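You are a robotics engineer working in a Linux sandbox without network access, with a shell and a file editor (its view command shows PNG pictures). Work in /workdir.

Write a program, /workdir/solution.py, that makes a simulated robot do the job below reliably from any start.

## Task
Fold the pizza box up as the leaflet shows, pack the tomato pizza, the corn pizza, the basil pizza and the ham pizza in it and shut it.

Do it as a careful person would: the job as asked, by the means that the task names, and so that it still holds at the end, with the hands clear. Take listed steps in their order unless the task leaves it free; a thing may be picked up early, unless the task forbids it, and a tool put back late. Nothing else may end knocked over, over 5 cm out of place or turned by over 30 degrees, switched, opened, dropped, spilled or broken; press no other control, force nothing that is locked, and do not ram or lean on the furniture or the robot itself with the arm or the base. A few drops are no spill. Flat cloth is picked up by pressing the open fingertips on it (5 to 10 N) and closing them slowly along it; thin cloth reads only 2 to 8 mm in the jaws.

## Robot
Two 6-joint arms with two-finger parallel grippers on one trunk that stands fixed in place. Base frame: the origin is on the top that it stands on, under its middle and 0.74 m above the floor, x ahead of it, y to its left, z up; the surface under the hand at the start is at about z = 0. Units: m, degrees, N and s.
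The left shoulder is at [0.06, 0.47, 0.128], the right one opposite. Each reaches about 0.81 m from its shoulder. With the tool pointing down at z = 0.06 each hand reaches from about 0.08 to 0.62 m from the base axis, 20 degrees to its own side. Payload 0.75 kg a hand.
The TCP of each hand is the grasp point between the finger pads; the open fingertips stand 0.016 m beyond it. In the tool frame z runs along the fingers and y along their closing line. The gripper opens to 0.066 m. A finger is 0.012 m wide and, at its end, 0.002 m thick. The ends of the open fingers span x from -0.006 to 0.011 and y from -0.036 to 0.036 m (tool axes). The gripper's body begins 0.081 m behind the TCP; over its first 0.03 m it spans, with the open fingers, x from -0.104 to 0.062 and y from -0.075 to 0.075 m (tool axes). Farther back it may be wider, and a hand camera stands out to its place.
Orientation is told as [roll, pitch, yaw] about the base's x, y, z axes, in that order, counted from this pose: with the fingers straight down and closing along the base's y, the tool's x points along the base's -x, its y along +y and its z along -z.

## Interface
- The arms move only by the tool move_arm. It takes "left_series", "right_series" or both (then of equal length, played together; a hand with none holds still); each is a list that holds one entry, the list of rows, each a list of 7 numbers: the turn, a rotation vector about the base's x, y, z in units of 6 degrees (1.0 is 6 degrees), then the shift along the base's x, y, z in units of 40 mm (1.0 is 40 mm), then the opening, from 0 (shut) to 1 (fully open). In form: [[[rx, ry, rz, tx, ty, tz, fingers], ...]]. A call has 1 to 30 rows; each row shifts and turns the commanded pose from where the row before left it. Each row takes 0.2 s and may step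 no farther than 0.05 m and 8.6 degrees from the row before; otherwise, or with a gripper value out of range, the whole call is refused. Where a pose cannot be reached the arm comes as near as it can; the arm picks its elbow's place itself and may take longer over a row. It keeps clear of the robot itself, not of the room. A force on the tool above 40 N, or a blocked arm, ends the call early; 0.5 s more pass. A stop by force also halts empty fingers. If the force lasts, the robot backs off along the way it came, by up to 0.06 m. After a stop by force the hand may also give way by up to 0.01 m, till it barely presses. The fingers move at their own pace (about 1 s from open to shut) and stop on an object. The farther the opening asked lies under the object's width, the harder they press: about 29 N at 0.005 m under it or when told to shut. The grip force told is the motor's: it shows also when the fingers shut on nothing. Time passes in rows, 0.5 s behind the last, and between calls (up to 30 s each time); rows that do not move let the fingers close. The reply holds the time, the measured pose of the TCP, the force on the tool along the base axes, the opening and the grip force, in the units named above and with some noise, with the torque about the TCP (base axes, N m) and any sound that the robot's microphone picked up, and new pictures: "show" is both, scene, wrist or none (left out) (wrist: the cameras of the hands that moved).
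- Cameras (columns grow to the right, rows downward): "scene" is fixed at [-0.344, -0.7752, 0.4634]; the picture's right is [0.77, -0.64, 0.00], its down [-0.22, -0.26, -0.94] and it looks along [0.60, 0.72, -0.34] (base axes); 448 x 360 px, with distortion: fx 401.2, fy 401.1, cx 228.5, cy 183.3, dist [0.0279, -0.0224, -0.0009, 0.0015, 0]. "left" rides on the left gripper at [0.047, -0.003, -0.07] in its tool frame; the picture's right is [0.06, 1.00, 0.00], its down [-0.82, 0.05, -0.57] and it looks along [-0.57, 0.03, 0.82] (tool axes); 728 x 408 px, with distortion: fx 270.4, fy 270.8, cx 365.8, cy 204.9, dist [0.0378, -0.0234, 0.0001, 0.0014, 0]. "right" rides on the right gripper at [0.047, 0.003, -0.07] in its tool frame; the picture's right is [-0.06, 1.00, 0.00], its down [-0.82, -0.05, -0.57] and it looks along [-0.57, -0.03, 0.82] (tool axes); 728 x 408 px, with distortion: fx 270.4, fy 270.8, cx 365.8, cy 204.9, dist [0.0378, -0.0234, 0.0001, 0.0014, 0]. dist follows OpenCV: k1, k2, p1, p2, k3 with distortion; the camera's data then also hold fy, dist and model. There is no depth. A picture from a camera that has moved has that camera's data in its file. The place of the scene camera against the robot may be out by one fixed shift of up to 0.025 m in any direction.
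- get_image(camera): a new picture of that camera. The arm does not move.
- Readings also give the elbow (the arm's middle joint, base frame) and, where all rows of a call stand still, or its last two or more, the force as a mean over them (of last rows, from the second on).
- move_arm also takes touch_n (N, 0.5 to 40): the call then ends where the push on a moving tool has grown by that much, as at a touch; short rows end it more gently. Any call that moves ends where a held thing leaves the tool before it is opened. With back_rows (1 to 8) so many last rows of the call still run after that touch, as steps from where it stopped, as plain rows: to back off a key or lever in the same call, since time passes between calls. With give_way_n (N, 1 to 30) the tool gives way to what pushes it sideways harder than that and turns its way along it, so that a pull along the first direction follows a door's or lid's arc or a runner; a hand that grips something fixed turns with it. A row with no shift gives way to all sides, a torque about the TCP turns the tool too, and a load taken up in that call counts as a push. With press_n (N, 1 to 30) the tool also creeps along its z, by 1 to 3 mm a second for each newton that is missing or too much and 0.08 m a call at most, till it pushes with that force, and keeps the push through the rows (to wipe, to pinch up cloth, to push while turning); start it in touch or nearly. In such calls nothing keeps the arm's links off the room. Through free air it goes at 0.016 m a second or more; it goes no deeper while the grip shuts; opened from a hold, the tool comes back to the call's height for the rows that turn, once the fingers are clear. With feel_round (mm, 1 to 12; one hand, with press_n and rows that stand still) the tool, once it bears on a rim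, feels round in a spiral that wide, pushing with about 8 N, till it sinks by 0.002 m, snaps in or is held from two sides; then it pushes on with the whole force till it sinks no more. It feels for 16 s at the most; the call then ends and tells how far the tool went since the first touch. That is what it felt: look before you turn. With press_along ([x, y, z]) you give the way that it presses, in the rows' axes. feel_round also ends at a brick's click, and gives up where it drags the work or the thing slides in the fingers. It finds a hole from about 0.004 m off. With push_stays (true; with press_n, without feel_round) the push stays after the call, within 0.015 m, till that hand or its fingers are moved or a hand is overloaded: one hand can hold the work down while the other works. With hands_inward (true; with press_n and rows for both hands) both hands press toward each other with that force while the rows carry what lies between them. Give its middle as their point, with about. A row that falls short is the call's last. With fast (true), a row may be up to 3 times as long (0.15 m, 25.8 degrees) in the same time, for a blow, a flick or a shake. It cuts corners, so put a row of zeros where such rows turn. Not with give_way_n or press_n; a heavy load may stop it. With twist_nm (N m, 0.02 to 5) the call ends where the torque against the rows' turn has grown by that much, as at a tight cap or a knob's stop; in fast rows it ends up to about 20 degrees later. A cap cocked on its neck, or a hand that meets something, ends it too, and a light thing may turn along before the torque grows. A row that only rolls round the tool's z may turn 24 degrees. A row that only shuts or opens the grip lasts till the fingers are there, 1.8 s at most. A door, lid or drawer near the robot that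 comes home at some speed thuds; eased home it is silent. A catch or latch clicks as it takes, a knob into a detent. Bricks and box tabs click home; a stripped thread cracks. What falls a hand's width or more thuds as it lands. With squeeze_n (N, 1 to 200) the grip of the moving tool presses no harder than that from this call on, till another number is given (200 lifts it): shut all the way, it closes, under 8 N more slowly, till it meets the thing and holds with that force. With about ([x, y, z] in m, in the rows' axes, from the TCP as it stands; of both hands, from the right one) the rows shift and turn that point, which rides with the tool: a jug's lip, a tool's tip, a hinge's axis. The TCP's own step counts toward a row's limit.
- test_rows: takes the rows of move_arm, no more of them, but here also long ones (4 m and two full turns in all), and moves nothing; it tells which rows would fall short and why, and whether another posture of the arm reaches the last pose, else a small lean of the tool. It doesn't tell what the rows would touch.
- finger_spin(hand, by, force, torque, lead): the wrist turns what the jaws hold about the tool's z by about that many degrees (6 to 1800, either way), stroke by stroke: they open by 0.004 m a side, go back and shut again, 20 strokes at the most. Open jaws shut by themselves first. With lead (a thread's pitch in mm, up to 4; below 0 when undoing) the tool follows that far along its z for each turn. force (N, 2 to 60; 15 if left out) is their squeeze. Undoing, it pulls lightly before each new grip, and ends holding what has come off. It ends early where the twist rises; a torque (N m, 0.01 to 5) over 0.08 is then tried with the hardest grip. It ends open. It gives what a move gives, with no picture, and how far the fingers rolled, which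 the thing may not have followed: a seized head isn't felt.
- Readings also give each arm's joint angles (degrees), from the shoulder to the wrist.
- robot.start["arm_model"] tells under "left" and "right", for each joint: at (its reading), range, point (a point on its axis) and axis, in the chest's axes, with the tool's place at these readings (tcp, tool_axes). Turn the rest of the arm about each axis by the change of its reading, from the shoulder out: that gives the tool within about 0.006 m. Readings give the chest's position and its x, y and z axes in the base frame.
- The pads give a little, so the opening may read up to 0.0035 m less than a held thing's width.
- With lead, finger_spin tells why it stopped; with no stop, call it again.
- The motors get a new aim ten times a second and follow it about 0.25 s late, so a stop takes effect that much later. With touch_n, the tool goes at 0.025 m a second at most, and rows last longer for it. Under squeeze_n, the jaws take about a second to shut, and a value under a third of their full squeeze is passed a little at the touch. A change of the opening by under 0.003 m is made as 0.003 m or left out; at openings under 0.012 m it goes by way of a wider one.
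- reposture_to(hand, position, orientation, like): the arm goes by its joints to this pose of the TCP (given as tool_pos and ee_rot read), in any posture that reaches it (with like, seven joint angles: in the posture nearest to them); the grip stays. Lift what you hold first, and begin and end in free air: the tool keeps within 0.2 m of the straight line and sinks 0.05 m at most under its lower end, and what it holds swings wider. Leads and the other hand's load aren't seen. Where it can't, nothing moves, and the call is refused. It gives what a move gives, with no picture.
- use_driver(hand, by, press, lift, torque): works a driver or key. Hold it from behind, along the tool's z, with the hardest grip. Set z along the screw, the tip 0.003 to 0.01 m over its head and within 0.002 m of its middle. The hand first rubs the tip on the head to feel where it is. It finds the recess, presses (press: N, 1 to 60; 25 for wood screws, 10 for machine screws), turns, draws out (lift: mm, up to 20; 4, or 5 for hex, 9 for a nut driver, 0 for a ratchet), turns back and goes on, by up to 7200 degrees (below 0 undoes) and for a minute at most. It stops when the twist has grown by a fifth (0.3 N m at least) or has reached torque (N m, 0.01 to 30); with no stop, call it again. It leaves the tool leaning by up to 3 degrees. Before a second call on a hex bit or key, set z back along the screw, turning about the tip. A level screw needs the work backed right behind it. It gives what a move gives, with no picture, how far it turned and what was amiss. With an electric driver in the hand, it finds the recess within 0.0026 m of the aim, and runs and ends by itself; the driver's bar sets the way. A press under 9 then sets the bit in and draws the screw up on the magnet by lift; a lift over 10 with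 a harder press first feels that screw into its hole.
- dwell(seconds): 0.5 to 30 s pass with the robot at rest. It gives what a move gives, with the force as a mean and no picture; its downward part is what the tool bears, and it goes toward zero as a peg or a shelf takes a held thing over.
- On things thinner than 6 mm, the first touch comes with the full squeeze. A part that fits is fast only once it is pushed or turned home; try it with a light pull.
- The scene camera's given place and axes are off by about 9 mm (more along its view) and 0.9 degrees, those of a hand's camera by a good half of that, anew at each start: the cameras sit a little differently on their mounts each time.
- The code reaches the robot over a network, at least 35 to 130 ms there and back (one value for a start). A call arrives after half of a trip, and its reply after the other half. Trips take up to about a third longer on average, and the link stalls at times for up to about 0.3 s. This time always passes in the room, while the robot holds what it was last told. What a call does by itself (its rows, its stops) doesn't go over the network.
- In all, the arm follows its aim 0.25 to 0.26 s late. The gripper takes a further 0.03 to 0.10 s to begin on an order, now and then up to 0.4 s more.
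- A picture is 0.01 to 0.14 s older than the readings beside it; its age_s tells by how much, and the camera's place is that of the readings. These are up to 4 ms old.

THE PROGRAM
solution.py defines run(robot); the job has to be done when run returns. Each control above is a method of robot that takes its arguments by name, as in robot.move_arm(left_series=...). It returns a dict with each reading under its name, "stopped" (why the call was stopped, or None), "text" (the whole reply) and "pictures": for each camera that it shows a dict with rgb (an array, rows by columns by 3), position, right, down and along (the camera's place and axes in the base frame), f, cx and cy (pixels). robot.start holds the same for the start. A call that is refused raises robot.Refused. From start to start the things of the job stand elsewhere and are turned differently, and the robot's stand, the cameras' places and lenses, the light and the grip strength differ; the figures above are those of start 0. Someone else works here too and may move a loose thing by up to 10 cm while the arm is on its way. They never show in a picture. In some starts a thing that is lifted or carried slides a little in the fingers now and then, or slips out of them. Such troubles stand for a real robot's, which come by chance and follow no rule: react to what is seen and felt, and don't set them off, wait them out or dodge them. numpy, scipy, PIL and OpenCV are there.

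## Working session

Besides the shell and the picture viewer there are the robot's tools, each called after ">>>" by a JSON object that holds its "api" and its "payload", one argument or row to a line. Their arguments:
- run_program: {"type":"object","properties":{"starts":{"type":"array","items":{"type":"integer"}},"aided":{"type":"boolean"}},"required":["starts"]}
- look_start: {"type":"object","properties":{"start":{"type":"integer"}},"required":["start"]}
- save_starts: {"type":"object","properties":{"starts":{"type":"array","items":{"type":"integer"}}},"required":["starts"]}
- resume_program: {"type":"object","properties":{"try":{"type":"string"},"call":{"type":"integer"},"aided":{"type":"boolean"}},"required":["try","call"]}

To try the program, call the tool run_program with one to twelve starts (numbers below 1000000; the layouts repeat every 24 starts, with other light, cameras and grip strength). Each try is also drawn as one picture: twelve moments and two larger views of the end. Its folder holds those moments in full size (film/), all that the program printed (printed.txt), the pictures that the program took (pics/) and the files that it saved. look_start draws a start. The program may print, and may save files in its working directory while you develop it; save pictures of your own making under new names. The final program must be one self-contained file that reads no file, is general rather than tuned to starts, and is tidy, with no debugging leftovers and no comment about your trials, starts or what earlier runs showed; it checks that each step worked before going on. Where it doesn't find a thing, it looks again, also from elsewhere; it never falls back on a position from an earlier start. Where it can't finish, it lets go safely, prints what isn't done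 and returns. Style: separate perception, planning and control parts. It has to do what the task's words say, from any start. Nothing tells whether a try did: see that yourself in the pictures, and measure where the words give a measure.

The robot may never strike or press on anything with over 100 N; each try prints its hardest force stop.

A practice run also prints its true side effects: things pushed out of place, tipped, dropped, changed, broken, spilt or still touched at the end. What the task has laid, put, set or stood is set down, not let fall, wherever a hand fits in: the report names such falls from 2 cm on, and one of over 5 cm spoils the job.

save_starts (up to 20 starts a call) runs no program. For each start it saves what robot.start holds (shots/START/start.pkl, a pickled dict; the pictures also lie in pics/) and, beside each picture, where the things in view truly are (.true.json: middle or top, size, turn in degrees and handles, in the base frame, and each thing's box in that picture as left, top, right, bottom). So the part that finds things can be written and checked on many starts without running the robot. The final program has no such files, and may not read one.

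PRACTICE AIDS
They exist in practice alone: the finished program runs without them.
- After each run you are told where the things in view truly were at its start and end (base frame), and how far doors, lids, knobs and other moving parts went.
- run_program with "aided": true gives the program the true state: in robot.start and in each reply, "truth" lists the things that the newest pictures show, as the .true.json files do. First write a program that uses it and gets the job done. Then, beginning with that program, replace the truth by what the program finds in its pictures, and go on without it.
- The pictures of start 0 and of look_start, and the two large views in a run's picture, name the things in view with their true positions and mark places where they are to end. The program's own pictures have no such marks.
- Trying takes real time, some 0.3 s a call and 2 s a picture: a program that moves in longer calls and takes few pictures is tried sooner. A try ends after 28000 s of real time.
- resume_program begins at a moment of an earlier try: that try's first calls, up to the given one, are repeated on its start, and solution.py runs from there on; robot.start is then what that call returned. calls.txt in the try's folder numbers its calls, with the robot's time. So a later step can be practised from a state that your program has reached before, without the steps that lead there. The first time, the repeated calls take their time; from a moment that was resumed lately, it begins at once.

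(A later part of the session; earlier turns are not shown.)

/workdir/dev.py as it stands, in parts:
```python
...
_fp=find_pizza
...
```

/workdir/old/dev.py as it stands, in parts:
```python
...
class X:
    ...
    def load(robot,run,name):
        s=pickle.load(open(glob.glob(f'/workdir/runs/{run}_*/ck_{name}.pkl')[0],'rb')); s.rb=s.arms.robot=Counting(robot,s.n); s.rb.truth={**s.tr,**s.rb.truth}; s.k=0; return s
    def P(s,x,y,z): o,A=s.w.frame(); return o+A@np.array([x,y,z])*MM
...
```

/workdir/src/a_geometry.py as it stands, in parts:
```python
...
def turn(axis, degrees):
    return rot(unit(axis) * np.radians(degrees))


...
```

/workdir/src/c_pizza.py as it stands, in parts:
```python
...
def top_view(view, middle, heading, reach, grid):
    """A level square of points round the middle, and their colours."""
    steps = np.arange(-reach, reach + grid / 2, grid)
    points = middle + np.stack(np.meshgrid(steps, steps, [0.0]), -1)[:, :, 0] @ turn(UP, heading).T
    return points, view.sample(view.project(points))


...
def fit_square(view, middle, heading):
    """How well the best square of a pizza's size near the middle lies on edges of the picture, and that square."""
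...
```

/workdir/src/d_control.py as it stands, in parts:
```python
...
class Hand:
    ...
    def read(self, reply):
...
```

```bash
cd /workdir && python3 - <<'EOF'
import re,glob,numpy as np
for d in sorted(glob.glob('runs/117_*')):
    t=open(d+'/log.txt').read(); out={}
    for m in re.finditer(r'pick c(\d+) bite ([\d.]+) miss ([-\d.]+) side ([\d.]+) w ([\d.]+)/([\d.]+)\n  lifted w ([\d.]+)/([\d.]+)',t):
        v=[float(x) for x in m.groups()]; out.setdefault(v[1],[]).append(v)
    for b,v in sorted(out.items()):
        v=np.array(v); print(d[-3:],b,len(v),'slips',(v[:,6]<40).sum(),'miss %.1f..%.1f side<%.1f w %.1f..%.1f Nmax %.1f liftN %.1f'%(v[:,2].min(),v[:,2].max(),v[:,3].max(),v[:,4].min(),v[:,4].max(),v[:,5].max(),v[:,7].max()))
EOF
grep -v -E "^ look|mount|search" runs/117_start185/log.txt | awk '/ pizza /{p=($4=="tomato"||$4=="corn")} p' | cut -c1-150 | sed 's/score [0-9.]* //; s/ tilt 0//' | tr '\n' '|' | sed 's/| pizza/\n pizza/g; s/  */ /g'
```

```text
185 11.0 12 slips 0 miss -2.6..-0.2 side<3.2 w 46.6..49.8 Nmax 4.3 liftN 4.8
185 14.5 11 slips 2 miss -2.6..8.1 side<6.1 w 46.6..60.8 Nmax 8.6 liftN 11.0
186 11.0 12 slips 0 miss -4.5..-1.8 side<3.4 w 46.9..49.9 Nmax 11.7 liftN 4.4
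186 14.5 12 slips 0 miss -3.0..-1.0 side<3.1 w 45.3..50.5 Nmax 4.5 liftN 5.0
187 11.0 12 slips 0 miss -5.3..-0.9 side<3.4 w 49.7..51.0 Nmax 2.6 liftN 2.8
187 14.5 12 slips 0 miss -2.1..-0.2 side<2.3 w 48.1..54.8 Nmax 3.3 liftN 4.0
189 11.0 11 slips 0 miss -2.6..-0.4 side<2.6 w 47.5..51.0 Nmax 4.2 liftN 3.7
189 14.5 12 slips 0 miss -2.9..-0.1 side<2.8 w 48.0..52.2 Nmax 4.0 liftN 3.2
190 11.0 12 slips 0 miss -3.3..-0.4 side<2.6 w 47.0..51.2 Nmax 4.5 liftN 6.6
190 14.5 12 slips 0 miss -2.9..-0.9 side<3.3 w 47.9..52.5 Nmax 7.1 liftN 3.4
191 11.0 12 slips 0 miss -3.3..0.3 side<4.3 w 45.5..49.7 Nmax 4.7 liftN 5.7
191 14.5 12 slips 0 miss -3.3..0.9 side<4.1 w 47.3..51.7 Nmax 4.3 liftN 4.6
194 11.0 12 slips 0 miss -3.6..-1.2 side<4.3 w 44.8..49.7 Nmax 11.2 liftN 5.2
194 14.5 12 slips 0 miss -2.7..-0.9 side<3.1 w 47.3..50.8 Nmax 4.3 liftN 3.9
195 11.0 12 slips 0 miss -3.2..-0.4 side<3.7 w 45.8..50.0 Nmax 13.9 liftN 5.6
195 14.5 12 slips 0 miss -2.2..0.1 side<3.0 w 47.1..51.0 Nmax 4.3 liftN 4.0
196 11.0 12 slips 0 miss -2.5..0.4 side<2.8 w 46.2..50.0 Nmax 4.6 liftN 5.1
196 14.5 12 slips 0 miss -2.6..0.7 side<3.8 w 45.5..50.4 Nmax 4.6 liftN 5.6
209 11.0 11 slips 0 miss -2.6..0.5 side<3.6 w 45.5..49.9 Nmax 9.5 liftN 4.9
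209 14.5 12 slips 0 miss -2.7..0.8 side<5.2 w 44.9..51.0 Nmax 4.7 liftN 5.4
 pizza 7 c35 tomato at [ 38. -352. 30.] err [-3. -4. 1.] 0| pick c39 bite 14.5 miss -1.6 side 1.5 w 50.3/2.4| lifted w 50.2/1.7| release c45 z 14.7 miss -0.8 w 50.2/1.7 fz 0
 pizza 8 c50 corn at [ 88. -430. 30.] err [-3. -3. 1.] 0| pick c57 bite 11.0 miss -0.9 side 0.9 w 49.2/3.2| lifted w 49.2/2.7| release c65 z 17.6 miss -1.4 w 49.2/2.6 fz 1
 pizza 12 c117 tomato at [ 35. -350. 30.] err [-2. -3. 1.] 0| pick c124 bite 14.5 miss -0.5 side 0.6 w 47.4/2.9| lifted w 47.6/3.7| release c132 z 16.7 miss 1.2 w 47.6/3.7 fz 0
 pizza 13 c138 corn at [ 86. -431. 28.] err [-3. -3. -1.] 0| pick c145 bite 11.0 miss -1.2 side 0.6 w 49.8/2.7| lifted w 49.7/2.5| release c151 z 19.6 miss 0.6 w 49.7/2.6 fz 0
 pizza 16 c199 tomato at [ 35. -350. 28.] err [-3. -3. -1.] 0
 pizza 17 c204 tomato at [ 30. -356. 36.] err [-8. -8. 7.] -1
 pizza 18 c209 tomato at [ 28. -357. 34.] err [-10. -9. 5.] -2| pick c216 bite 14.5 miss 3.5 side 6.1 w 49.9/2.8| lifted w 29.8/0.1| holds False F tip [ 28.5 -355.5 51. ] miss [0.2 1.4 1. ] [ 0.3 -0.5 -0.1] w 29.8 0.1 f [-0.5 -0.1 -0.9]| release c217 z 51.0 miss 1.0 w 29.8/0.1 fz -1
 pizza 19 c223 corn at [ 83. -429. 28.] err [-3. -3. -1.] 1| pick c230 bite 11.0 miss -0.8 side 0.8 w 49.1/3.3| lifted w 49.0/2.8| release c237 z 20.1 miss 1.1 w 31.0/2.6 fz 17
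 pizza 22 c284 tomato at [ 34. -350. 22.] err [-1. -3. -3.] 1
 pizza 23 c288 tomato at [ 34. -351. 28.] err [-1. -4. 3.] 4
 pizza 24 c292 tomato at [ 33. -350. 22.] err [-2. -3. -3.] 1
 pizza 25 c296 tomato at [ 34. -350. 22.] err [-1. -3. -3.] 1| pick c301 bite 14.5 miss 8.1 side 2.1 w 60.8/1.0| lifted w 39.8/0.2| holds False F tip [ 35.3 -349.2 52.4] miss [1.6 0.8 2.4] [ 0.5 0.2 -0.9] w 39.8 0.2 f [ 0.9 0.2 -0.7]| release c302 z 52.4 miss 2.4 w 39.8/0.2 fz -1
 pizza 26 c308 corn at [ 75. -428. 24.] err [-2. -2. -2.] 0
 pizza 27 c313 corn at [ 75. -428. 26.] err [-3. -3. 0.] 0| pick c320 bite 11.0 miss -0.3 side 2.4 w 47.5/3.1| lifted w 47.8/3.7| release c326 z 19.9 miss 0.9 w 47.8/3.9 fz 1
 pizza 30 c374 tomato at [ 34. -348. 22.] err [-0. -3. -3.] 0| [call 380] stops so far: 1, the hardest at 41 N | stopped in row 6 (right hand): the force on the tool passed its limit at 41 N (the readings are fr|!! FAILED Stopped('stopped in row 6 (right hand): the force on the tool passed its limit at 41 N (the readings are from after the stop); the commanded
 pizza 31 c393 corn at [ 75. -428. 26.] err [-3. -3. 0.] 1| pick c400 bite 11.0 miss -2.5 side 0.7 w 49.4/2.7| lifted w 49.4/2.4| release c408 z 17.2 miss -1.8 w 49.4/2.2 fz 0
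 pizza 34 c451 tomato at [ 34. -348. 24.] err [-0. -3. -1.] 0| pick c458 bite 14.5 miss -2.6 side 1.9 w 50.8/2.2| lifted w 47.2/11.0| release c464 z 17.1 miss 1.6 w 46.6/5.3 fz 1
 pizza 35 c471 corn at [ 71. -429. 24.] err [-3. -3. -2.] 1| pick c478 bite 11.0 miss -2.6 side 3.2 w 49.4/2.4| lifted w 49.4/2.9| release c486 z 17.9 miss -1.1 w 49.4/2.3 fz 1|
```

```bash
cd /workdir && python3 - <<'EOF'
import cv2,numpy as np,glob,re
ims=[]
for r,k in (('117_start185',16),('117_start185',17),('117_start185',18),('117_start185',22)):
    a=cv2.imread(f'runs/{r}/s{k:03d}.jpg'); ims.append(cv2.resize(a[150:400,214:514],None,fx=1.2,fy=1.2))
cv2.imwrite('tmp/a.png',np.hstack(ims))
E=[]
for d in sorted(glob.glob('runs/11[67]_*')+glob.glob('runs/10[78]_*')):
    m=re.findall(r' pizza (\d+) c\d+ (\w+) at \[([^\]]*)\] score ([\d.]+) err \[([^\]]*)\] (-?\d+)',open(d+'/log.txt').read())
    if not m: continue
    e=np.array([[float(x) for x in g[4].split()] for g in m]); med=np.median(e,0); E+=list(e-med)
    bad=[(g[0],g[1],(v-med).tolist(),g[3]) for g,v in zip(m,e) if np.linalg.norm((v-med)[:2])>4.5]
    if bad: print(d[5:],'med',med,bad)
E=np.array(E); print(len(E),np.percentile(np.linalg.norm(E[:,:2],axis=1),[50,90,97,99,100]))
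EOF
```

```text
107_start160 med [ 2.  0. -2.] [('75', 'corn', [-5.0, 2.0, 0.0], '1.77')]
108_start168 med [ 7.  0. -2.] [('66', 'tomato', [9.0, 3.0, -1.0], '1.19'), ('72', 'corn', [0.0, -6.0, -9.0], '1.17'), ('77', 'basil', [2.0, 25.0, -20.0], '1.44'), ('78', 'basil', [5.0, 10.0, -22.0], '1.45'), ('79', 'basil', [4.0, 13.0, -22.0], '1.44')]
108_start169 med [-1.5 -0.5  0.5] [('72', 'basil', [11.5, -31.5, 6.5], '1.19')]
108_start171 med [-1.5 -1.  -2. ] [('74', 'basil', [6.5, 33.0, -28.0], '1.17'), ('75', 'basil', [2.5, 7.0, -20.0], '1.01'), ('76', 'basil', [-2.5, 11.0, -20.0], '1.38')]
108_start173 med [-6. -1. -1.] [('77', 'basil', [-28.0, -29.0, 22.0], '1.11'), ('78', 'basil', [-5.0, 7.0, 6.0], '1.24')]
108_start174 med [ 1.  1. -1.] [('68', 'corn', [5.0, 4.0, 6.0], '1.70'), ('73', 'basil', [-30.0, -10.0, -9.0], '1.08')]
108_start178 med [ 5.  2. -1.] [('68', 'corn', [-1.0, 6.0, -2.0], '1.50')]
108_start181 med [ 1.  1. -2.] [('69', 'corn', [-2.0, 8.0, 9.0], '1.56')]
117_start185 med [-3. -3. -1.] [('17', 'tomato', [-5.0, -5.0, 8.0], '1.66'), ('18', 'tomato', [-7.0, -6.0, 6.0], '1.66')]
656 [ 1.          2.23606798  4.12310563 11.22541832 40.31128874]
```

View /workdir/tmp/a.png

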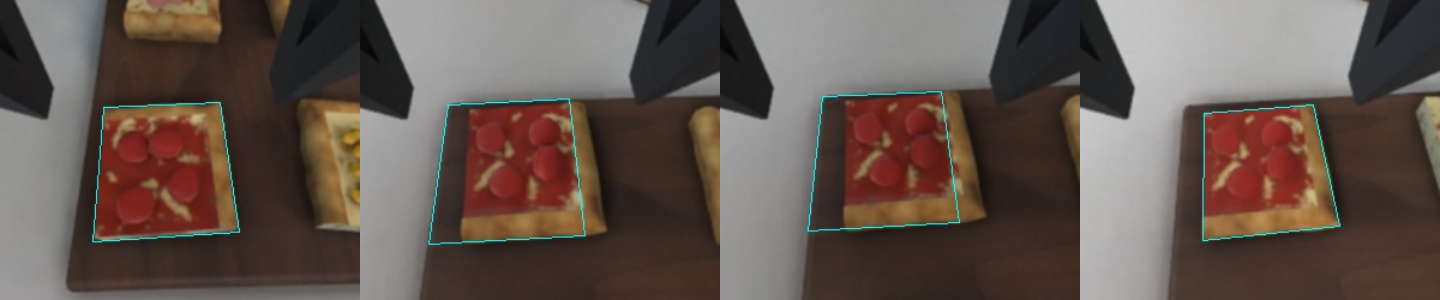

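```bash
cd /workdir && ls && wc -l src/*.py && cat src/c_pizza.py
```

```text
__pycache__
build.py
dev.py
exp.py
exp_grip.py
gaps.py
lg.sh
lib0.py
main.py
margins.py
mock.py
mont.py
off.py
old
pics
pm.py
replay.py
runs
shots
sm.py
solution.py
src
start0
tmp
vis0.py
  146 src/a_geometry.py
  106 src/a_model.py
  423 src/b_perception.py
   66 src/c_pizza.py
  247 src/d_control.py
  246 src/e_bench.py
  232 src/f_fold.py
  148 src/g_front.py
  158 src/h_lid.py
  149 src/i_pack.py
   32 src/z_run.py
 1953 total


# =============================================================== perception of the pizzas

class Pizza(NamedTuple):
    middle: np.ndarray      # of its top
    heading: float          # of one of its edges, in degrees

    SIZE = 56 * MM
    HEIGHT = 17 * MM

    def gap(self, point):
        """How far a point lies outside the pizza, seen from above."""
        return np.abs((point - self.middle) @ turn(UP, self.heading))[:2].max() - self.SIZE / 2


def toppings(rgb):
    """For each pizza, where the colours are those of its topping."""
    red, green, blue = np.moveaxis(np.nan_to_num(rgb) + 4, -1, 0)
    return {"tomato": (red > 2.0 * green) & (blue > 0.6 * green) & (red > 70),
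            "corn": (blue < 0.42 * green) & (red > green) & (red < 1.45 * green),
            "basil": (green > 1.15 * red) & (green > 1.15 * blue),
            "ham": (red > 1.3 * green) & (red < 2.0 * green) & (blue > 0.9 * green) & (red > 105)}


def top_view(view, middle, heading, reach, grid):
    """A level square of points round the middle, and their colours."""
    steps = np.arange(-reach, reach + grid / 2, grid)
    points = middle + np.stack(np.meshgrid(steps, steps, [0.0]), -1)[:, :, 0] @ turn(UP, heading).T
    return points, view.sample(view.project(points))


def spot_topping(view, name, middle, reach):
    """The place round the middle where a pizza's topping shows most, or None."""
    points, rgb = top_view(view, middle, 0, reach, 2 * MM)
    shares = {kind: cv2.GaussianBlur(mask.astype(np.float32), (0, 0), 6) for kind, mask in toppings(rgb).items()}
    lead = 2 * shares[name] - sum(shares.values())
    return points.reshape(-1, 3)[lead.argmax()] if lead.max() > 0.1 else None


def fit_square(view, middle, heading):
    """How well the best square of a pizza's size near the middle lies on edges of the picture, and that square."""
    points, rgb = top_view(view, middle, heading, 46 * MM, MM)
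    side, sides = round(Pizza.SIZE / MM), []
    for image in (rgb, rgb.transpose(1, 0, 2)):
        step = np.nan_to_num(np.abs(image[:, 2:] - image[:, :-2]).sum(-1) / (image[:, 2:] + image[:, :-2] + 40).sum(-1))
        line = np.sqrt(cv2.blur(np.minimum(step[1:-1], 0.3), (1, side - 7)).clip(0))[side // 2:-side // 2]
        sides.append(line[:, side:] + line[:, :-side])
    score = cv2.GaussianBlur(sides[0] + sides[1].T, (0, 0), 0.7)
    weight = np.clip(score - 0.97 * score.max(), 0, None) + 1e-9
    inner = points[1 + side // 2:-1 - side // 2, 1 + side // 2:-1 - side // 2]
    return score.max(), Pizza((inner * weight[..., None]).sum((0, 1)) / weight.sum(), heading)


def find_pizza(view, name, middle, reach):
    """A pizza round the middle, with the height of its top judged by its size, or None."""
    spot = spot_topping(view, name, np.array([*middle[:2], 24 * MM]), reach)
    if spot is None:
        return None
    eye = view.position
    along_ray = lambda point, z: eye + (point - eye) * (eye[2] - z) / (eye - point)[2]
    best = lambda trials: max((fit_square(view, *trial) for trial in trials), key=lambda fit: fit[0])
    pizza = best((along_ray(spot, z * MM), heading) for z in (18, 29) for heading in range(0, 90, 5))[1]
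    pizza = best((along_ray(pizza.middle, z * MM), pizza.heading) for z in range(10, 40, 2))[1]
    score, pizza = best((pizza.middle, pizza.heading + change) for change in range(-4, 5))
    return pizza if score > 0.9 else None
```

```bash
cd /workdir && cat src/i_pack.py && cat dev.py
```

```text
# =============================================================== planning: packing

# Each pizza's place in the box, and the side of the hand's camera as it is set down. In this pinwheel
# the fingers always have room beside the pizzas that are already there.
SLOTS = {"tomato": ((-27, 41), (0, -1, 0)), "corn": ((41, 27), (1, 0, 0)),
         "basil": ((27, -40), (0, -1, 0)), "ham": ((-41, -27), (-1, 0, 0))}


class Packer:
    """The front hand takes the pizzas to the box, while the lid hand keeps the box in view."""

    SQUEEZE = 3.0       # N; soft food keeps a dent from about 7 N on
    BOARD = 12 * MM
    BITE = 14.5 * MM    # how far the fingertips go below a pizza's top: just clear of what it lies on
    OVER = 85 * MM      # height of the fingertips for a close look

    def __init__(self, bench):
        self.bench, self.arms, self.hand = bench, bench.arms, bench.front_hand
        self.seen = {}

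    def view_from(self, aim):
        self.arms.travel(self.hand, self.hand.within_reach(aim), self.OVER)
        self.arms.settle(self.hand, 2 * MM, 1)
        return self.bench.world.view(self.hand, self.arms.picture(self.hand.name))

    def slot(self, name, grip):
        """The hand with a pizza at its place in the box, leaning as it did in the grip."""
        (x, y), camera = SLOTS[name]
        fingers = grip.axes[2, 0] * np.array(camera) + grip.axes[2, 2] * UP
        return self.bench.aim((x, y, (Box.CARD + Pizza.HEIGHT - self.BITE) / MM + 1), fingers, camera, 30)

    def in_box(self, pizza):
        return np.abs(self.bench.local(pizza.middle)[:2]).max() < 85

    def room(self, name, pizza, camera):
        """The least room, up to 10 mm, that the open hand has when it takes a pizza with its camera on this side."""
        closing, gaps = np.cross(UP, camera), [10 * MM]
        for side in (1, -1):
            gaps += [other.gap(pizza.middle + side * 39 * MM * closing) - 6 * MM
                     for kind, other in self.seen.items() if kind != name]
            x, y, _ = self.bench.local(pizza.middle + side * 55 * MM * closing)
            gaps.append((max(abs(x) - 88, abs(y) - 93) * (-1 if self.in_box(pizza) else 1) - 5) * MM)
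        gaps.append(np.linalg.norm((pizza.middle - 108 * MM * camera)[:2]) - 90 * MM)
        return min(gaps)

    def grip(self, name, pizza):
        """The open hand round a pizza, turned for the most room and otherwise for the least twist of the wrist.

        It leans where the arm's own shoulder is in its way."""
        model, choices = self.hand.model, []
        ground = Box.CARD if self.in_box(pizza) else self.BOARD if pizza.middle[2] > 23 * MM else 0
        place = np.array([*pizza.middle[:2], ground + Pizza.HEIGHT - self.BITE])
        for quarter in range(4):
            camera = turn(UP, pizza.heading + 90 * quarter)[:, 0]
            for lean in (0, 9, 18):
                aim = Aim(place, tool_axes(sin(lean) * camera - cos(lean) * UP, camera), Hand.FULL)
                q = model.posture(aim.position, aim.axes)
                if q is not None and abs(q[5]) < np.radians(160):
                    choices.append((self.room(name, pizza, camera) - (abs(q[5]) + lean / 4) * MM, aim))
        spare = 5 * MM * unit(model.shoulder - place) * [1, 1, -1]
        for _, aim in sorted(choices, key=lambda choice: -choice[0]):
            if self.arms.allows(self.hand, aim.at_height(self.OVER), aim.shifted(spare)):
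                return aim
        raise Unfinished(f"the {name} pizza is out of reach")

    def survey(self, name):
        """Looks for a pizza over the board, round it and in the box, and notes the others on the way."""
        side = -self.bench.lid_side
        for x, y in ((0.14, 0.29), (0.14, 0.2), (0.19, 0.06), (0.06, 0.3), (0.25, 0.3), (0.14, 0.37), (0.26, 0.17)):
            view = self.view_from(Aim([x, y * side, 0.17], tool_axes([0, 0.15 * side, -1], [0, side, 0]), Hand.FULL))
            found = {kind: find_pizza(view, kind, [x, (y - 0.04) * side], 0.16) for kind in SLOTS}
            self.seen.update({kind: pizza for kind, pizza in found.items() if pizza and kind not in self.seen})
            if name in self.seen:
                return
        raise Unfinished(f"the {name} pizza is not to be seen")

    def find(self, name):
        """Brings the hand above a pizza, till a look from there shows it right below; gives the pizza and the grip."""
        for _ in range(6):
            if name not in self.seen:
                self.survey(name)
            aim = self.grip(name, self.seen[name])
            pizza = find_pizza(self.view_from(aim.at_height(self.OVER)), name, self.seen.pop(name).middle, 0.12)
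            if pizza:
                self.seen[name] = pizza
                grip = self.grip(name, pizza)
                aside = np.linalg.norm((grip.position - aim.position)[:2])
                if aside < 8 * MM and grip.axes[:, 1] @ aim.axes[:, 1] > cos(8):
                    return pizza, grip
        raise Unfinished(f"the {name} pizza is not to be seen from close by")

    def holds(self):
        return 40 * MM < self.hand.opening < 58 * MM

    def pick(self, grip):
        arms, hand = self.arms, self.hand
        arms.go(hand, grip.shifted((self.BITE + 10 * MM) * UP))
        arms.settle(hand)
        arms.go(hand, grip, grip, step=0.006)
        arms.go(hand, *[grip.but(opening=30 * MM)] * 6, squeeze_n=self.SQUEEZE)

    def put(self, name, grip, from_box):
        """Carries the pizza low to the box and over its wall, and sets it down; gives up if it has slipped out."""
        arms, hand, bench = self.arms, self.hand, self.bench
        if self.holds():
            arms.go(hand, hand.aim.at_height((68 if from_box else 42) * MM), step=0.01)
        if self.holds() and not from_box:
            before = self.slot(name, grip).shifted(bench.way((0, -140 - SLOTS[name][0][1], 0)) * MM)
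            arms.travel(hand, before.at_height(42 * MM), 42 * MM)
        if self.holds():
            bench.look(bench.lid_hand)
            arms.travel(hand, self.slot(name, grip).at_height(68 * MM), 68 * MM)
            arms.settle(hand)
        if self.holds():
            arms.go(hand, self.slot(name, grip).at_height(30 * MM), step=0.01)
            arms.settle(hand)
            arms.go(hand, *[self.slot(name, grip)] * 2, step=0.005)
            self.seen[name] = Pizza(hand.pose()[0] + self.BITE * UP, np.degrees(bench.world.place[2]))

    def release(self):
        arms, hand = self.arms, self.hand
        hand.aim = hand.aim.but(opening=61 * MM)
        arms.go(hand, *[hand.aim] * 3)
        arms.go(hand, hand.aim.at_height(self.OVER), step=0.01)

    def is_packed(self, name, pizza):
        turned = (pizza.heading - np.degrees(self.bench.world.place[2]) + 45) % 90 - 45
        return np.abs(self.bench.local(pizza.middle)[:2] - SLOTS[name][0]).max() + 0.5 * abs(turned) < 8

    def pack(self, name):
        for _ in range(5):
            pizza, grip = self.find(name)
            if self.is_packed(name, pizza):
                return
            self.pick(grip)
            try:
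                self.put(name, grip, self.in_box(pizza))
            except Unfinished:      # back to where it lay, so that it is not let fall
                self.arms.travel(self.hand, grip.but(opening=30 * MM), 68 * MM)
            self.release()
        raise Unfinished(f"the {name} pizza does not get to its place")


def pack_pizzas(bench):
    packer = Packer(bench)
    for name in SLOTS:
        packer.pack(name)
"""development harness (not part of the solution)"""
import pickle,glob,os,sys,time,traceback
for _f in sorted(glob.glob('/workdir/src/*.py')): exec(compile(open(_f).read(),_f,'exec'))
np.set_printoptions(suppress=True,linewidth=200,precision=1)
LOG=None; B=None; RB=None; K=[0]; VERB=set(); FAILS=[0]
def log(*a):
    global LOG
    LOG=LOG or open('log.txt','a',buffering=1); print(*a,file=LOG)
class Counting:
    def __init__(s,robot,n=0): s.r=robot; s.n=n; s.start=robot.start; s.Refused=robot.Refused; s.truth={}; s.fresh={}; s.see(robot.start)
    def see(s,r):
        if r.get('pictures'):
            s.fresh={t['name'].replace('pizza box ',''):t for t in r.get('truth') or []}; s.truth.update(s.fresh)
    def __getattr__(s,k):
        def f(**kw):
            r=getattr(s.r,k)(**kw); s.n+=1; s.see(r)
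            odd=[l for l in r['text'].split('\n') if not l.startswith(('left_','right_','time','chest','left joints','right joints','taken'))]
            if not r.get('stopped'): odd=[l for l in odd if not l.startswith('stops so far')]
            odd=' | '.join(odd).replace('; the commanded pose is now the measured one','')
            if odd and 'left the tool' not in odd and (k!='test_rows' or 'short' in odd): log('  [call %d]'%s.n,odd[:260])
            return r
        return f
def nm(k):
    a,b=('far','near') if B.lid_side>0 else ('near','far')
    return k.replace('right',a).replace('left',b).replace(' side',' wall').replace('lid wing','wing')
def short(n): return ''.join(w[0] for w in n.split()) if n not in('lid','far wing','near wing','front wall','back wall') else {'lid':'lid','far wing':'fwg','near wing':'nwg','front wall':'FW','back wall':'BW'}[n]
def tangles(): return {nm(k):round(t['now']) for k,t in RB.fresh.items() if 'now' in t}
def boxerr():
    b=RB.fresh.get('pizza box')
    return '' if not b else f"err {(B.local(np.array(b['centre']))-[0,0,2]).round().astype(int)} {(b['yaw']+90-np.degrees(B.world.state[26])+180)%360-180:.0f}"+(f" TILT {b['tilt']}" if b['tilt'] else '')
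def show(pic,name,tag,view=None):
    im=np.ascontiguousarray(pic['rgb'][...,::-1]).copy()
    if view is not None:
        try:
            for p in box_edges(view,B.world.frame(),B.world.angles)[2]: cv2.circle(im,tuple(np.round(p).astype(int)),1,(0,0,255),-1)
        except Exception: pass
    if name!='scene': im=im[::-1,::-1].copy()
    cv2.putText(im,f'{K[0]} {tag}',(5,20),0,.6,(0,255,255),2); cv2.imwrite(f's{K[0]:03d}.jpg',im); K[0]+=1
def who(h): return 'F' if h is B.front_hand else 'L'
def rep(h,tag=''):
    p,R=h.pose(); A=B.world.frame()[1]
    log('   ',tag,who(h),'tip',B.local(p),'miss',h.miss()@A*1000,np.degrees(rotvec(R@h.aim.axes.T))@A,'w',round(h.opening*1000,1),h.grip,'f',h.force@A)
def snap(h,tag='',only=''):
    name=h if isinstance(h,str) else h.name; pic=B.arms.picture(name); show(pic,name,tag)
    log('   snap',K[0]-1,tag,' '.join(f'{short(n)}={v}' for n,v in tangles().items() if v),boxerr()); return pic
_observe=World.observe
def observe(w,hand,pic,wary=False):
    if w is not B.world: r=_observe(w,hand,pic,wary); log('    rate',r,w.merit,round(w.angle('front wall'))); return r
    pickle.dump((w,hand.name,pic,RB.fresh,B.lid_side),open(f'look{K[0]:03d}.pkl','wb')); t=time.time(); r=_observe(w,hand,pic,wary); t=time.time()-t
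    show(pic,hand.name,'ok' if r else 'FAIL',w.view(hand,pic)); T=tangles()
    log(f' look {K[0]-1} c{RB.n}',who(hand),'' if r else 'FAIL',(w.state[24:26]*1000).round().astype(int),round(np.degrees(w.state[26]*B.lid_side)-90),boxerr(),
        ' '.join(f"{short(n)}={round(w.angle(n))}"+(f'/{T[n]}' if n in T and abs(T[n]-w.angle(n))>1.5 else '') for n in Box.NAMES if n in T and (abs(T[n])>1 or abs(w.angle(n))>1.5)),f'{t:.1f}s' if t>3 else '')
    FAILS[0]+=not r
    if FAILS[0]>4: raise RuntimeError('too many failed looks')
    return r
World.observe=observe
_fm=fit_mount
def fit_mount(shots):
    m,q=_fm(shots); log(' mount',(m[0]-shots[0][0].position)*1000,np.degrees(rotvec(m[1]@shots[0][0].axes.T)),round(q,2)); return m,q
_sp=search_place
def search_place(view,place,angles,radius,degrees,*a):
    r=_sp(view,place,angles,radius,degrees,*a)
    if degrees>40: log(' search',r[0]*[1000,1000,57.3],round(r[1],1))
    return r
_touched=World.touched
def touched(w,h,lever,height):
    z=h.pose()[0][2]; _touched(w,h,lever,height); log('    touch dz',round((h.pose()[0][2]-z)*1000,1))
World.touched=touched
def traced(cls,name):
    f=getattr(cls,name)
    def g(s,*a,**k):
        r=f(s,*a,**k)
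        if 'stroke' in VERB or name=='close': rep(s.hand,f'{name} d={s.inset:.0f} slip={s.slip():.0f} end={s.last_opening():.0f}')
        return r
    setattr(cls,name,g)
for _n in ('set_down','draw_up','close'): traced(Stroke,_n)
def save(name):
    B.arms.robot=None; pickle.dump((B,RB.n,RB.truth),open(f'ck_{name}.pkl','wb')); B.arms.robot=RB; log('== checkpoint',name,'call',RB.n)
def begin(robot,ck=None):
    global B,RB
    if ck:
        B,n,T=pickle.load(open(glob.glob(f'/workdir/runs/{ck[0]}/ck_{ck[1]}.pkl')[0],'rb')); RB=B.arms.robot=Counting(robot,n); RB.truth={**T,**RB.truth}
    else: RB=Counting(robot); B=Bench(RB)
    return B
def resync():
    T={}
    for c in ('scene','left','right'): B.arms.picture(c); T.update(RB.fresh)
    A={nm(k):t['now'] for k,t in T.items() if 'now' in t}; b=T['pizza box']; odd={n:(round(B.world.angle(n)),round(v)) for n,v in A.items() if abs(B.world.angle(n)-v)>4}
    for n in odd: B.world.expect(n,A[n],2)
    e=np.array(b['centre'][:2])-B.world.place[:2]; log('resync',odd,e*1000,'unseen',[n for n in Box.NAMES[1:] if n not in A])
    if np.abs(e).max()>.006: B.world.loosen(.006,2,[*b['centre'][:2],(np.radians(b['yaw']+90)+np.pi)%(2*np.pi)-np.pi])
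    for h in B.arms.hands.values(): h.read(RB.r.start); h.was_halted=True
def job(robot,ck=None,last=99,then=None,first=None):
    begin(robot,ck); first=first or (int(ck[1])+1 if ck else 0)
    if ck: resync()
    try:
        for k,(what,step) in list(enumerate(STEPS))[first:last+1]:
            log('##',k,what); step(B); save(k)
        if then: then(B)
    except Exception as e: log('!! FAILED',repr(e),'call',RB.n); log([f'{f.name}:{f.lineno}' for f in traceback.extract_tb(e.__traceback__)]); print('FAILED',repr(e))
def watched(cls,names,cam=lambda s:B.lid_hand):
    for name in names:
        def mk(f,name):
            def g(s,*a,**k):
                r=f(s,*a,**k); rep(B.front_hand,name); 
                if name in('seat_tabs','leave'): rep(B.lid_hand,name)
                snap(cam(s),name); return r
            return g
        setattr(cls,name,mk(getattr(cls,name),name))
_fp=find_pizza
def find_pizza(view,name,middle,reach):
    p=_fp(view,name,middle,reach)
    if reach<.13:
        t=RB.fresh.get(name+' pizza'); im=view.rgb.clip(0,255).astype(np.uint8); pickle.dump((view,name,middle,t),open(f'pz{K[0]:03d}.pkl','wb'))
        if p:
            c=p.middle+np.array([[1,1,0],[1,-1,0],[-1,-1,0],[-1,1,0]])*.028@turn(UP,p.heading).T; cv2.polylines(im,[np.round(view.project(c)).astype(np.int32)],True,(0,255,255),1)
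        show({'rgb':im},'h',name)
        log(f' pizza {K[0]-1} c{RB.n}',name,None if p is None else (f"at {B.local(p.middle).round()} score {fit_square(view,*p)[0]:.2f}"+('' if not t else f" err {((p.middle-t['centre']-[0,0,.008])*1000).round()} {(p.heading-t['yaw']+45)%90-45:.0f} tilt {t['tilt']}")))
    return p
_holds=Packer.holds
def holds(s):
    r=_holds(s)
    if not r or 'holds' in VERB: rep(s.hand,f'holds {r}')
    return r
Packer.holds=holds

def full(robot):
    """the real run(), with logs"""
    global STEPS,RB
    RB=Counting(robot); t0=time.time(); init=Bench.__init__
    def note(s,r): global B; init(s,r); B=s
    Bench.__init__=note
    def wrap(k,what,step):
        def f(b):
            FAILS[0]=-8; log('##',k,what,'call',RB.n,'t',round(time.time()-t0))
            try: step(b)
            except Exception as e: log('!! FAILED',repr(e),'call',RB.n,[f'{f.name}:{f.lineno}' for f in traceback.extract_tb(e.__traceback__)][1:]); raise
            save(k)
        return f
    STEPS=[(w,wrap(k,w,s)) for k,(w,s) in enumerate(STEPS)]
    try: run_job(RB)
    except Exception as e: print('CRASH',repr(e))
    B.arms.robot=RB; log('end call',RB.n,'t',round(time.time()-t0)); snap('scene','end')
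run_job=run

def faulty(robot):
    """full(), with injected slips and wrong beliefs"""
    global STEPS
    rng=np.random.default_rng(int(abs(robot.start['left_tool_pos'][0])*1e4+abs(robot.start['right_tool_pos'][1])*1e6))
    plan=dict(zip(SLOTS,rng.permutation(['lift','way','before','over','moved','way'])))
    put,holds,find=Packer.put,Packer.holds,Packer.find; S={}
    def put2(s,name,grip,fb): S.update(n=0,name=name,grip=grip); return put(s,name,grip,fb)
    def holds2(s):
        S['n']+=1; f=plan.get(S['name'])
        if {'lift':2,'way':2,'before':3,'over':4}.get(f)==S['n']:
            plan.pop(S['name'])
            if f=='way':
                before=s.slot(S['name'],S['grip']).shifted(B.way((0,-140-SLOTS[S['name']][0][1],0))*MM).at_height(.046)
                s.arms.travel(s.hand,s.hand.aim.but(position=s.hand.aim.position+(before.position-s.hand.aim.position)*rng.uniform(.2,.8)),.046)
            a=s.hand.aim; log('!! inject',f,S['name'],'at',B.local(a.position).round(),'call',RB.n); s.arms.go(s.hand,*[a.but(opening=.062)]*3); s.arms.go(s.hand,*[a]*4)
        return holds(s)
    def find2(s,name):
        if plan.get(name)=='moved':
            plan.pop(name)
            if name not in s.seen: s.survey(name)
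            d=turn(UP,rng.uniform(0,360))[:,0]*rng.uniform(.05,.1); p=s.seen[name]; s.seen[name]=Pizza(p.middle+d,p.heading); log('!! inject moved',name,d*1000)
        return find(s,name)
    Packer.put,Packer.holds,Packer.find=put2,holds2,find2
    def shifted(k,step):
        def f(b):
            if k in todo:
                todo.remove(k); a=rng.uniform(-110,110); d=turn(UP,a)[:2,0]*rng.uniform(.05,.09); b.world.state[24:26]+=d; b.world.state[26]+=np.radians(rng.uniform(-8,8)); log('!! inject box',k,d*1000)
            step(b)
        return f
    todo=list(rng.choice([1,2,3,4,5,6,7,8,9],2,replace=False)); STEPS=[(w,shifted(k,s)) for k,(w,s) in enumerate(STEPS)]
    full(robot)

_pick,_release=Packer.pick,Packer.release
def pick(s,grip):
    _pick(s,grip); h=s.hand
    if RB: log(f"  pick c{RB.n} bite {s.BITE*1000:.1f} miss {h.miss()[2]*1000:.1f} side {np.linalg.norm(h.miss()[:2])*1000:.1f} w {h.opening*1000:.1f}/{h.grip}")
def release(s):
    h=s.hand; RB and log(f"  release c{RB.n} z {h.pose()[0][2]*1000:.1f} miss {h.miss()[2]*1000:.1f} w {h.opening*1000:.1f}/{h.grip} fz {h.force[2]:.0f}"); _release(s)
Packer.pick,Packer.release=pick,release
def grips(robot,rounds=6):
    """takes each pizza up and sets it down again, turned"""
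    begin(robot); B.find_box(); P=Packer(B); A,h=B.arms,B.front_hand
    old=list(np.random.default_rng(int(abs(robot.start['left_tool_pos'][0])*1e4)).permutation(list(SLOTS))[:2]); print('old grip:',*old)
    for k in range(rounds):
        for name in SLOTS:
            P.BITE,P.SQUEEZE=(.011,3.5) if name in old else (Packer.BITE,Packer.SQUEEZE)
            try:
                pizza,grip=P.find(name); P.pick(grip); z=h.aim.position[2]+MM
                A.go(h,h.aim.at_height(.05),step=.01); log(f'  lifted w {h.opening*1000:.1f}/{h.grip}')
                if P.holds():
                    goal=h.aim
                    for d in (90,-90):
                        a=h.aim.but(axes=turn(UP,d)@h.aim.axes); q=h.model.posture(a.position,a.axes)
                        if grip.axes[2,2]<-.995 and q is not None and abs(q[5])<2.6 and P.room(name,pizza,-a.axes[:,0])>.004 and P.room(name,pizza,a.axes[:,0])>.004 and A.allows(h,a,a.at_height(z)): goal=a; break
                    A.travel(h,goal,.05); A.go(h,goal.at_height(z+.024),step=.01); A.settle(h); A.go(h,*[goal.at_height(z)]*2,step=.005)
                P.release()
            except Unfinished as e: log('!! FAILED',repr(e)); B.clear_hands()
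    B.park(h)
```

```bash
cd /workdir && cat > pztest.py <<'EOF'
import sys,glob,pickle,os,time
import numpy as np
import dev
from multiprocessing import Pool
def one(f):
    view,name,middle,t=pickle.load(open(f,'rb'))
    if not t: return None
    t0=time.time(); p=dev._fp(view,name,middle,0.12); dt=time.time()-t0
    c=np.array(t['centre'])+[0,0,.008]
    if p is None: return (f,name,None,c,dt,t['tilt'])
    return (f,name,np.array([*((p.middle-c)*1000),(p.heading-t['yaw']+45)%90-45,dev.fit_square(view,*p)[0]]),c,dt,t['tilt'])
if __name__=='__main__':
    fs=sorted(f for r in ('107','108','116','117') for f in glob.glob(f'runs/{r}_*/pz*.pkl'))
    with Pool(os.cpu_count()) as P: R=[r for r in P.map(one,fs,4) if r]
    pickle.dump(R,open('tmp/pzres_%s.pkl'%(sys.argv[1] if len(sys.argv)>1 else 'x'),'wb'))
    print(len(R),'none',[(r[0][5:],r[1]) for r in R if r[2] is None],'time',np.mean([r[4] for r in R]))
    R=[r for r in R if r[2] is not None]; by={}
    for r in R: by.setdefault(r[0].split('/')[1],[]).append(r)
    E=[]
    for k,rs in by.items():
        m=np.median([r[2] for r in rs],0)
        for r in rs: E.append((np.hypot(*(r[2]-m)[:2]),r[2]-m,r))
    e=np.array([x[0] for x in E]); print('lateral',np.percentile(e,[50,90,97,99,100]).round(1),'z',np.percentile([abs(x[1][2]) for x in E],[50,90,97,99,100]).round(1),'yaw',np.percentile([abs(x[2][2][3]) for x in E],[50,90,97,99,100]).round(1),'score',np.percentile([x[2][2][4] for x in E],[0,1,10,50]).round(2))
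    for x in sorted(E,key=lambda x:-x[0])[:int(sys.argv[2]) if len(sys.argv)>2 else 24]: print(x[2][0][5:],x[2][1],x[1][:4].round(1),round(x[2][2][4],2),'z',round(x[2][3][2]*1000),'tilt',x[2][5])
EOF
nproc; time python3 pztest.py base
```

```text
2
663 none [('108_start169/pz068.pkl', 'corn'), ('108_start171/pz070.pkl', 'corn'), ('108_start173/pz068.pkl', 'tomato'), ('108_start173/pz071.pkl', 'corn'), ('108_start178/pz062.pkl', 'tomato'), ('108_start183/pz077.pkl', 'basil'), ('108_start183/pz081.pkl', 'ham')] time 0.0751027557465106
lateral [ 1.   2.3  3.8 11.2 40.4] z [ 1.   2.5  6.  17.3 28. ] yaw [ 1.  1.  2.  2. 34.] score [1.  1.2 1.6 1.9]
108_start173/pz077.pkl basil [-27.9 -29.2  22.   10. ] 1.11 z 17 tilt 0
108_start171/pz074.pkl basil [  6.6  33.4 -28.    4. ] 1.17 z 46 tilt 0
108_start169/pz072.pkl basil [ 11.5 -31.4   6.5   5. ] 1.19 z 29 tilt 0
108_start174/pz073.pkl basil [-30.2  -9.7  -9.  -33. ] 1.08 z 38 tilt 19
108_start168/pz077.pkl basil [  1.7  24.5 -20.   -1. ] 1.44 z 46 tilt 0
108_start168/pz079.pkl basil [  4.3  13.1 -22.    1. ] 1.44 z 46 tilt 0
108_start171/pz076.pkl basil [ -2.1  11.  -20.    1. ] 1.38 z 46 tilt 0
108_start168/pz078.pkl basil [  4.6  10.2 -22.    1. ] 1.45 z 46 tilt 0
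117_start185/pz018.pkl tomato [-7.6 -6.   6.  -2. ] 1.66 z 29 tilt 0
108_start173/pz078.pkl basil [-5.   7.4  6.   2. ] 1.24 z 17 tilt 0
108_start168/pz066.pkl tomato [ 8.6  2.4 -1.   0. ] 1.19 z 17 tilt 0
108_start181/pz069.pkl corn [-2.   7.6  9.  -1. ] 1.56 z 29 tilt 0
117_start185/pz017.pkl tomato [-5.5 -5.5  8.  -1. ] 1.66 z 29 tilt 0
108_start171/pz075.pkl basil [  2.6   6.8 -20.    1. ] 1.01 z 46 tilt 0
108_start178/pz068.pkl corn [-0.2  6.6 -2.   1. ] 1.5 z 29 tilt 0
108_start174/pz068.pkl corn [5.1 3.8 6.  0. ] 1.7 z 29 tilt 0
108_start168/pz072.pkl corn [ 0. -6. -9.  0.] 1.17 z 39 tilt 23
107_start160/pz075.pkl corn [-4.4  2.3  0.   2. ] 1.77 z 20 tilt 0
108_start168/pz085.pkl ham [ 2.9 -3.7  5.  -1. ] 1.7 z 29 tilt 0
108_start171/pz084.pkl ham [ 0.5 -3.8  3.  -1. ] 1.58 z 29 tilt 0
107_start160/pz078.pkl basil [-3.5  1.6 -2.   1. ] 1.66 z 20 tilt 0
108_start178/pz073.pkl basil [-3.4  1.4 -0.   1. ] 1.43 z 37 tilt 19
108_start181/pz065.pkl tomato [  1.9  -3.1 -15.   -1. ] 1.35 z 27 tilt 23
108_start169/pz071.pkl corn [-3.4  0.1 -0.5  0. ] 1.85 z 20 tilt 0
real	0m27.836s
user	0m49.896s
sys	0m1.852s
```

```bash
cd /workdir && cat > pzshow.py <<'EOF'
import sys,pickle,numpy as np,cv2,dev
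from dev import *
T=[]
for a in sys.argv[1:]:
    view,name,middle,t=pickle.load(open('runs/'+a.replace(':','/pz')+'.pkl','rb')); c=np.array(t['centre'])+[0,0,.008]
    p=dev._fp(view,name,middle,.12); pts,rgb=top_view(view,c,t['yaw'],.06,.0004); im=np.nan_to_num(rgb).clip(0,255).astype(np.uint8).copy()
    if p:
        q=p.middle+np.array([[1,1,0],[1,-1,0],[-1,-1,0],[-1,1,0]])*.028@turn(UP,p.heading).T; e=view.position; q=e+(q-e)*((e[2]-c[2])/(e-q)[:,2])[:,None]
        cv2.polylines(im,[np.round((((q-c)@turn(UP,t['yaw']))[:,:2]+.06)/.0004).astype(np.int32)],True,(0,255,255),1)
    cv2.putText(im,a[4:]+name[:3],(3,14),0,.5,(255,255,0),1); T.append(im[...,::-1])
while len(T)%4: T.append(0*T[0])
cv2.imwrite('tmp/a.png',np.vstack([np.hstack(T[i:i+4]) for i in range(0,len(T),4)]))
EOF
python3 pzshow.py 117_start185:018 117_start185:017 108_start168:066 108_start181:069 108_start178:068 108_start174:068 107_start160:075 108_start168:085 108_start171:084 108_start173:077 108_start169:072 108_start173:078 108_start169:068 108_start173:068 108_start183:077 108_start171:074
```

```text
(no output)
```

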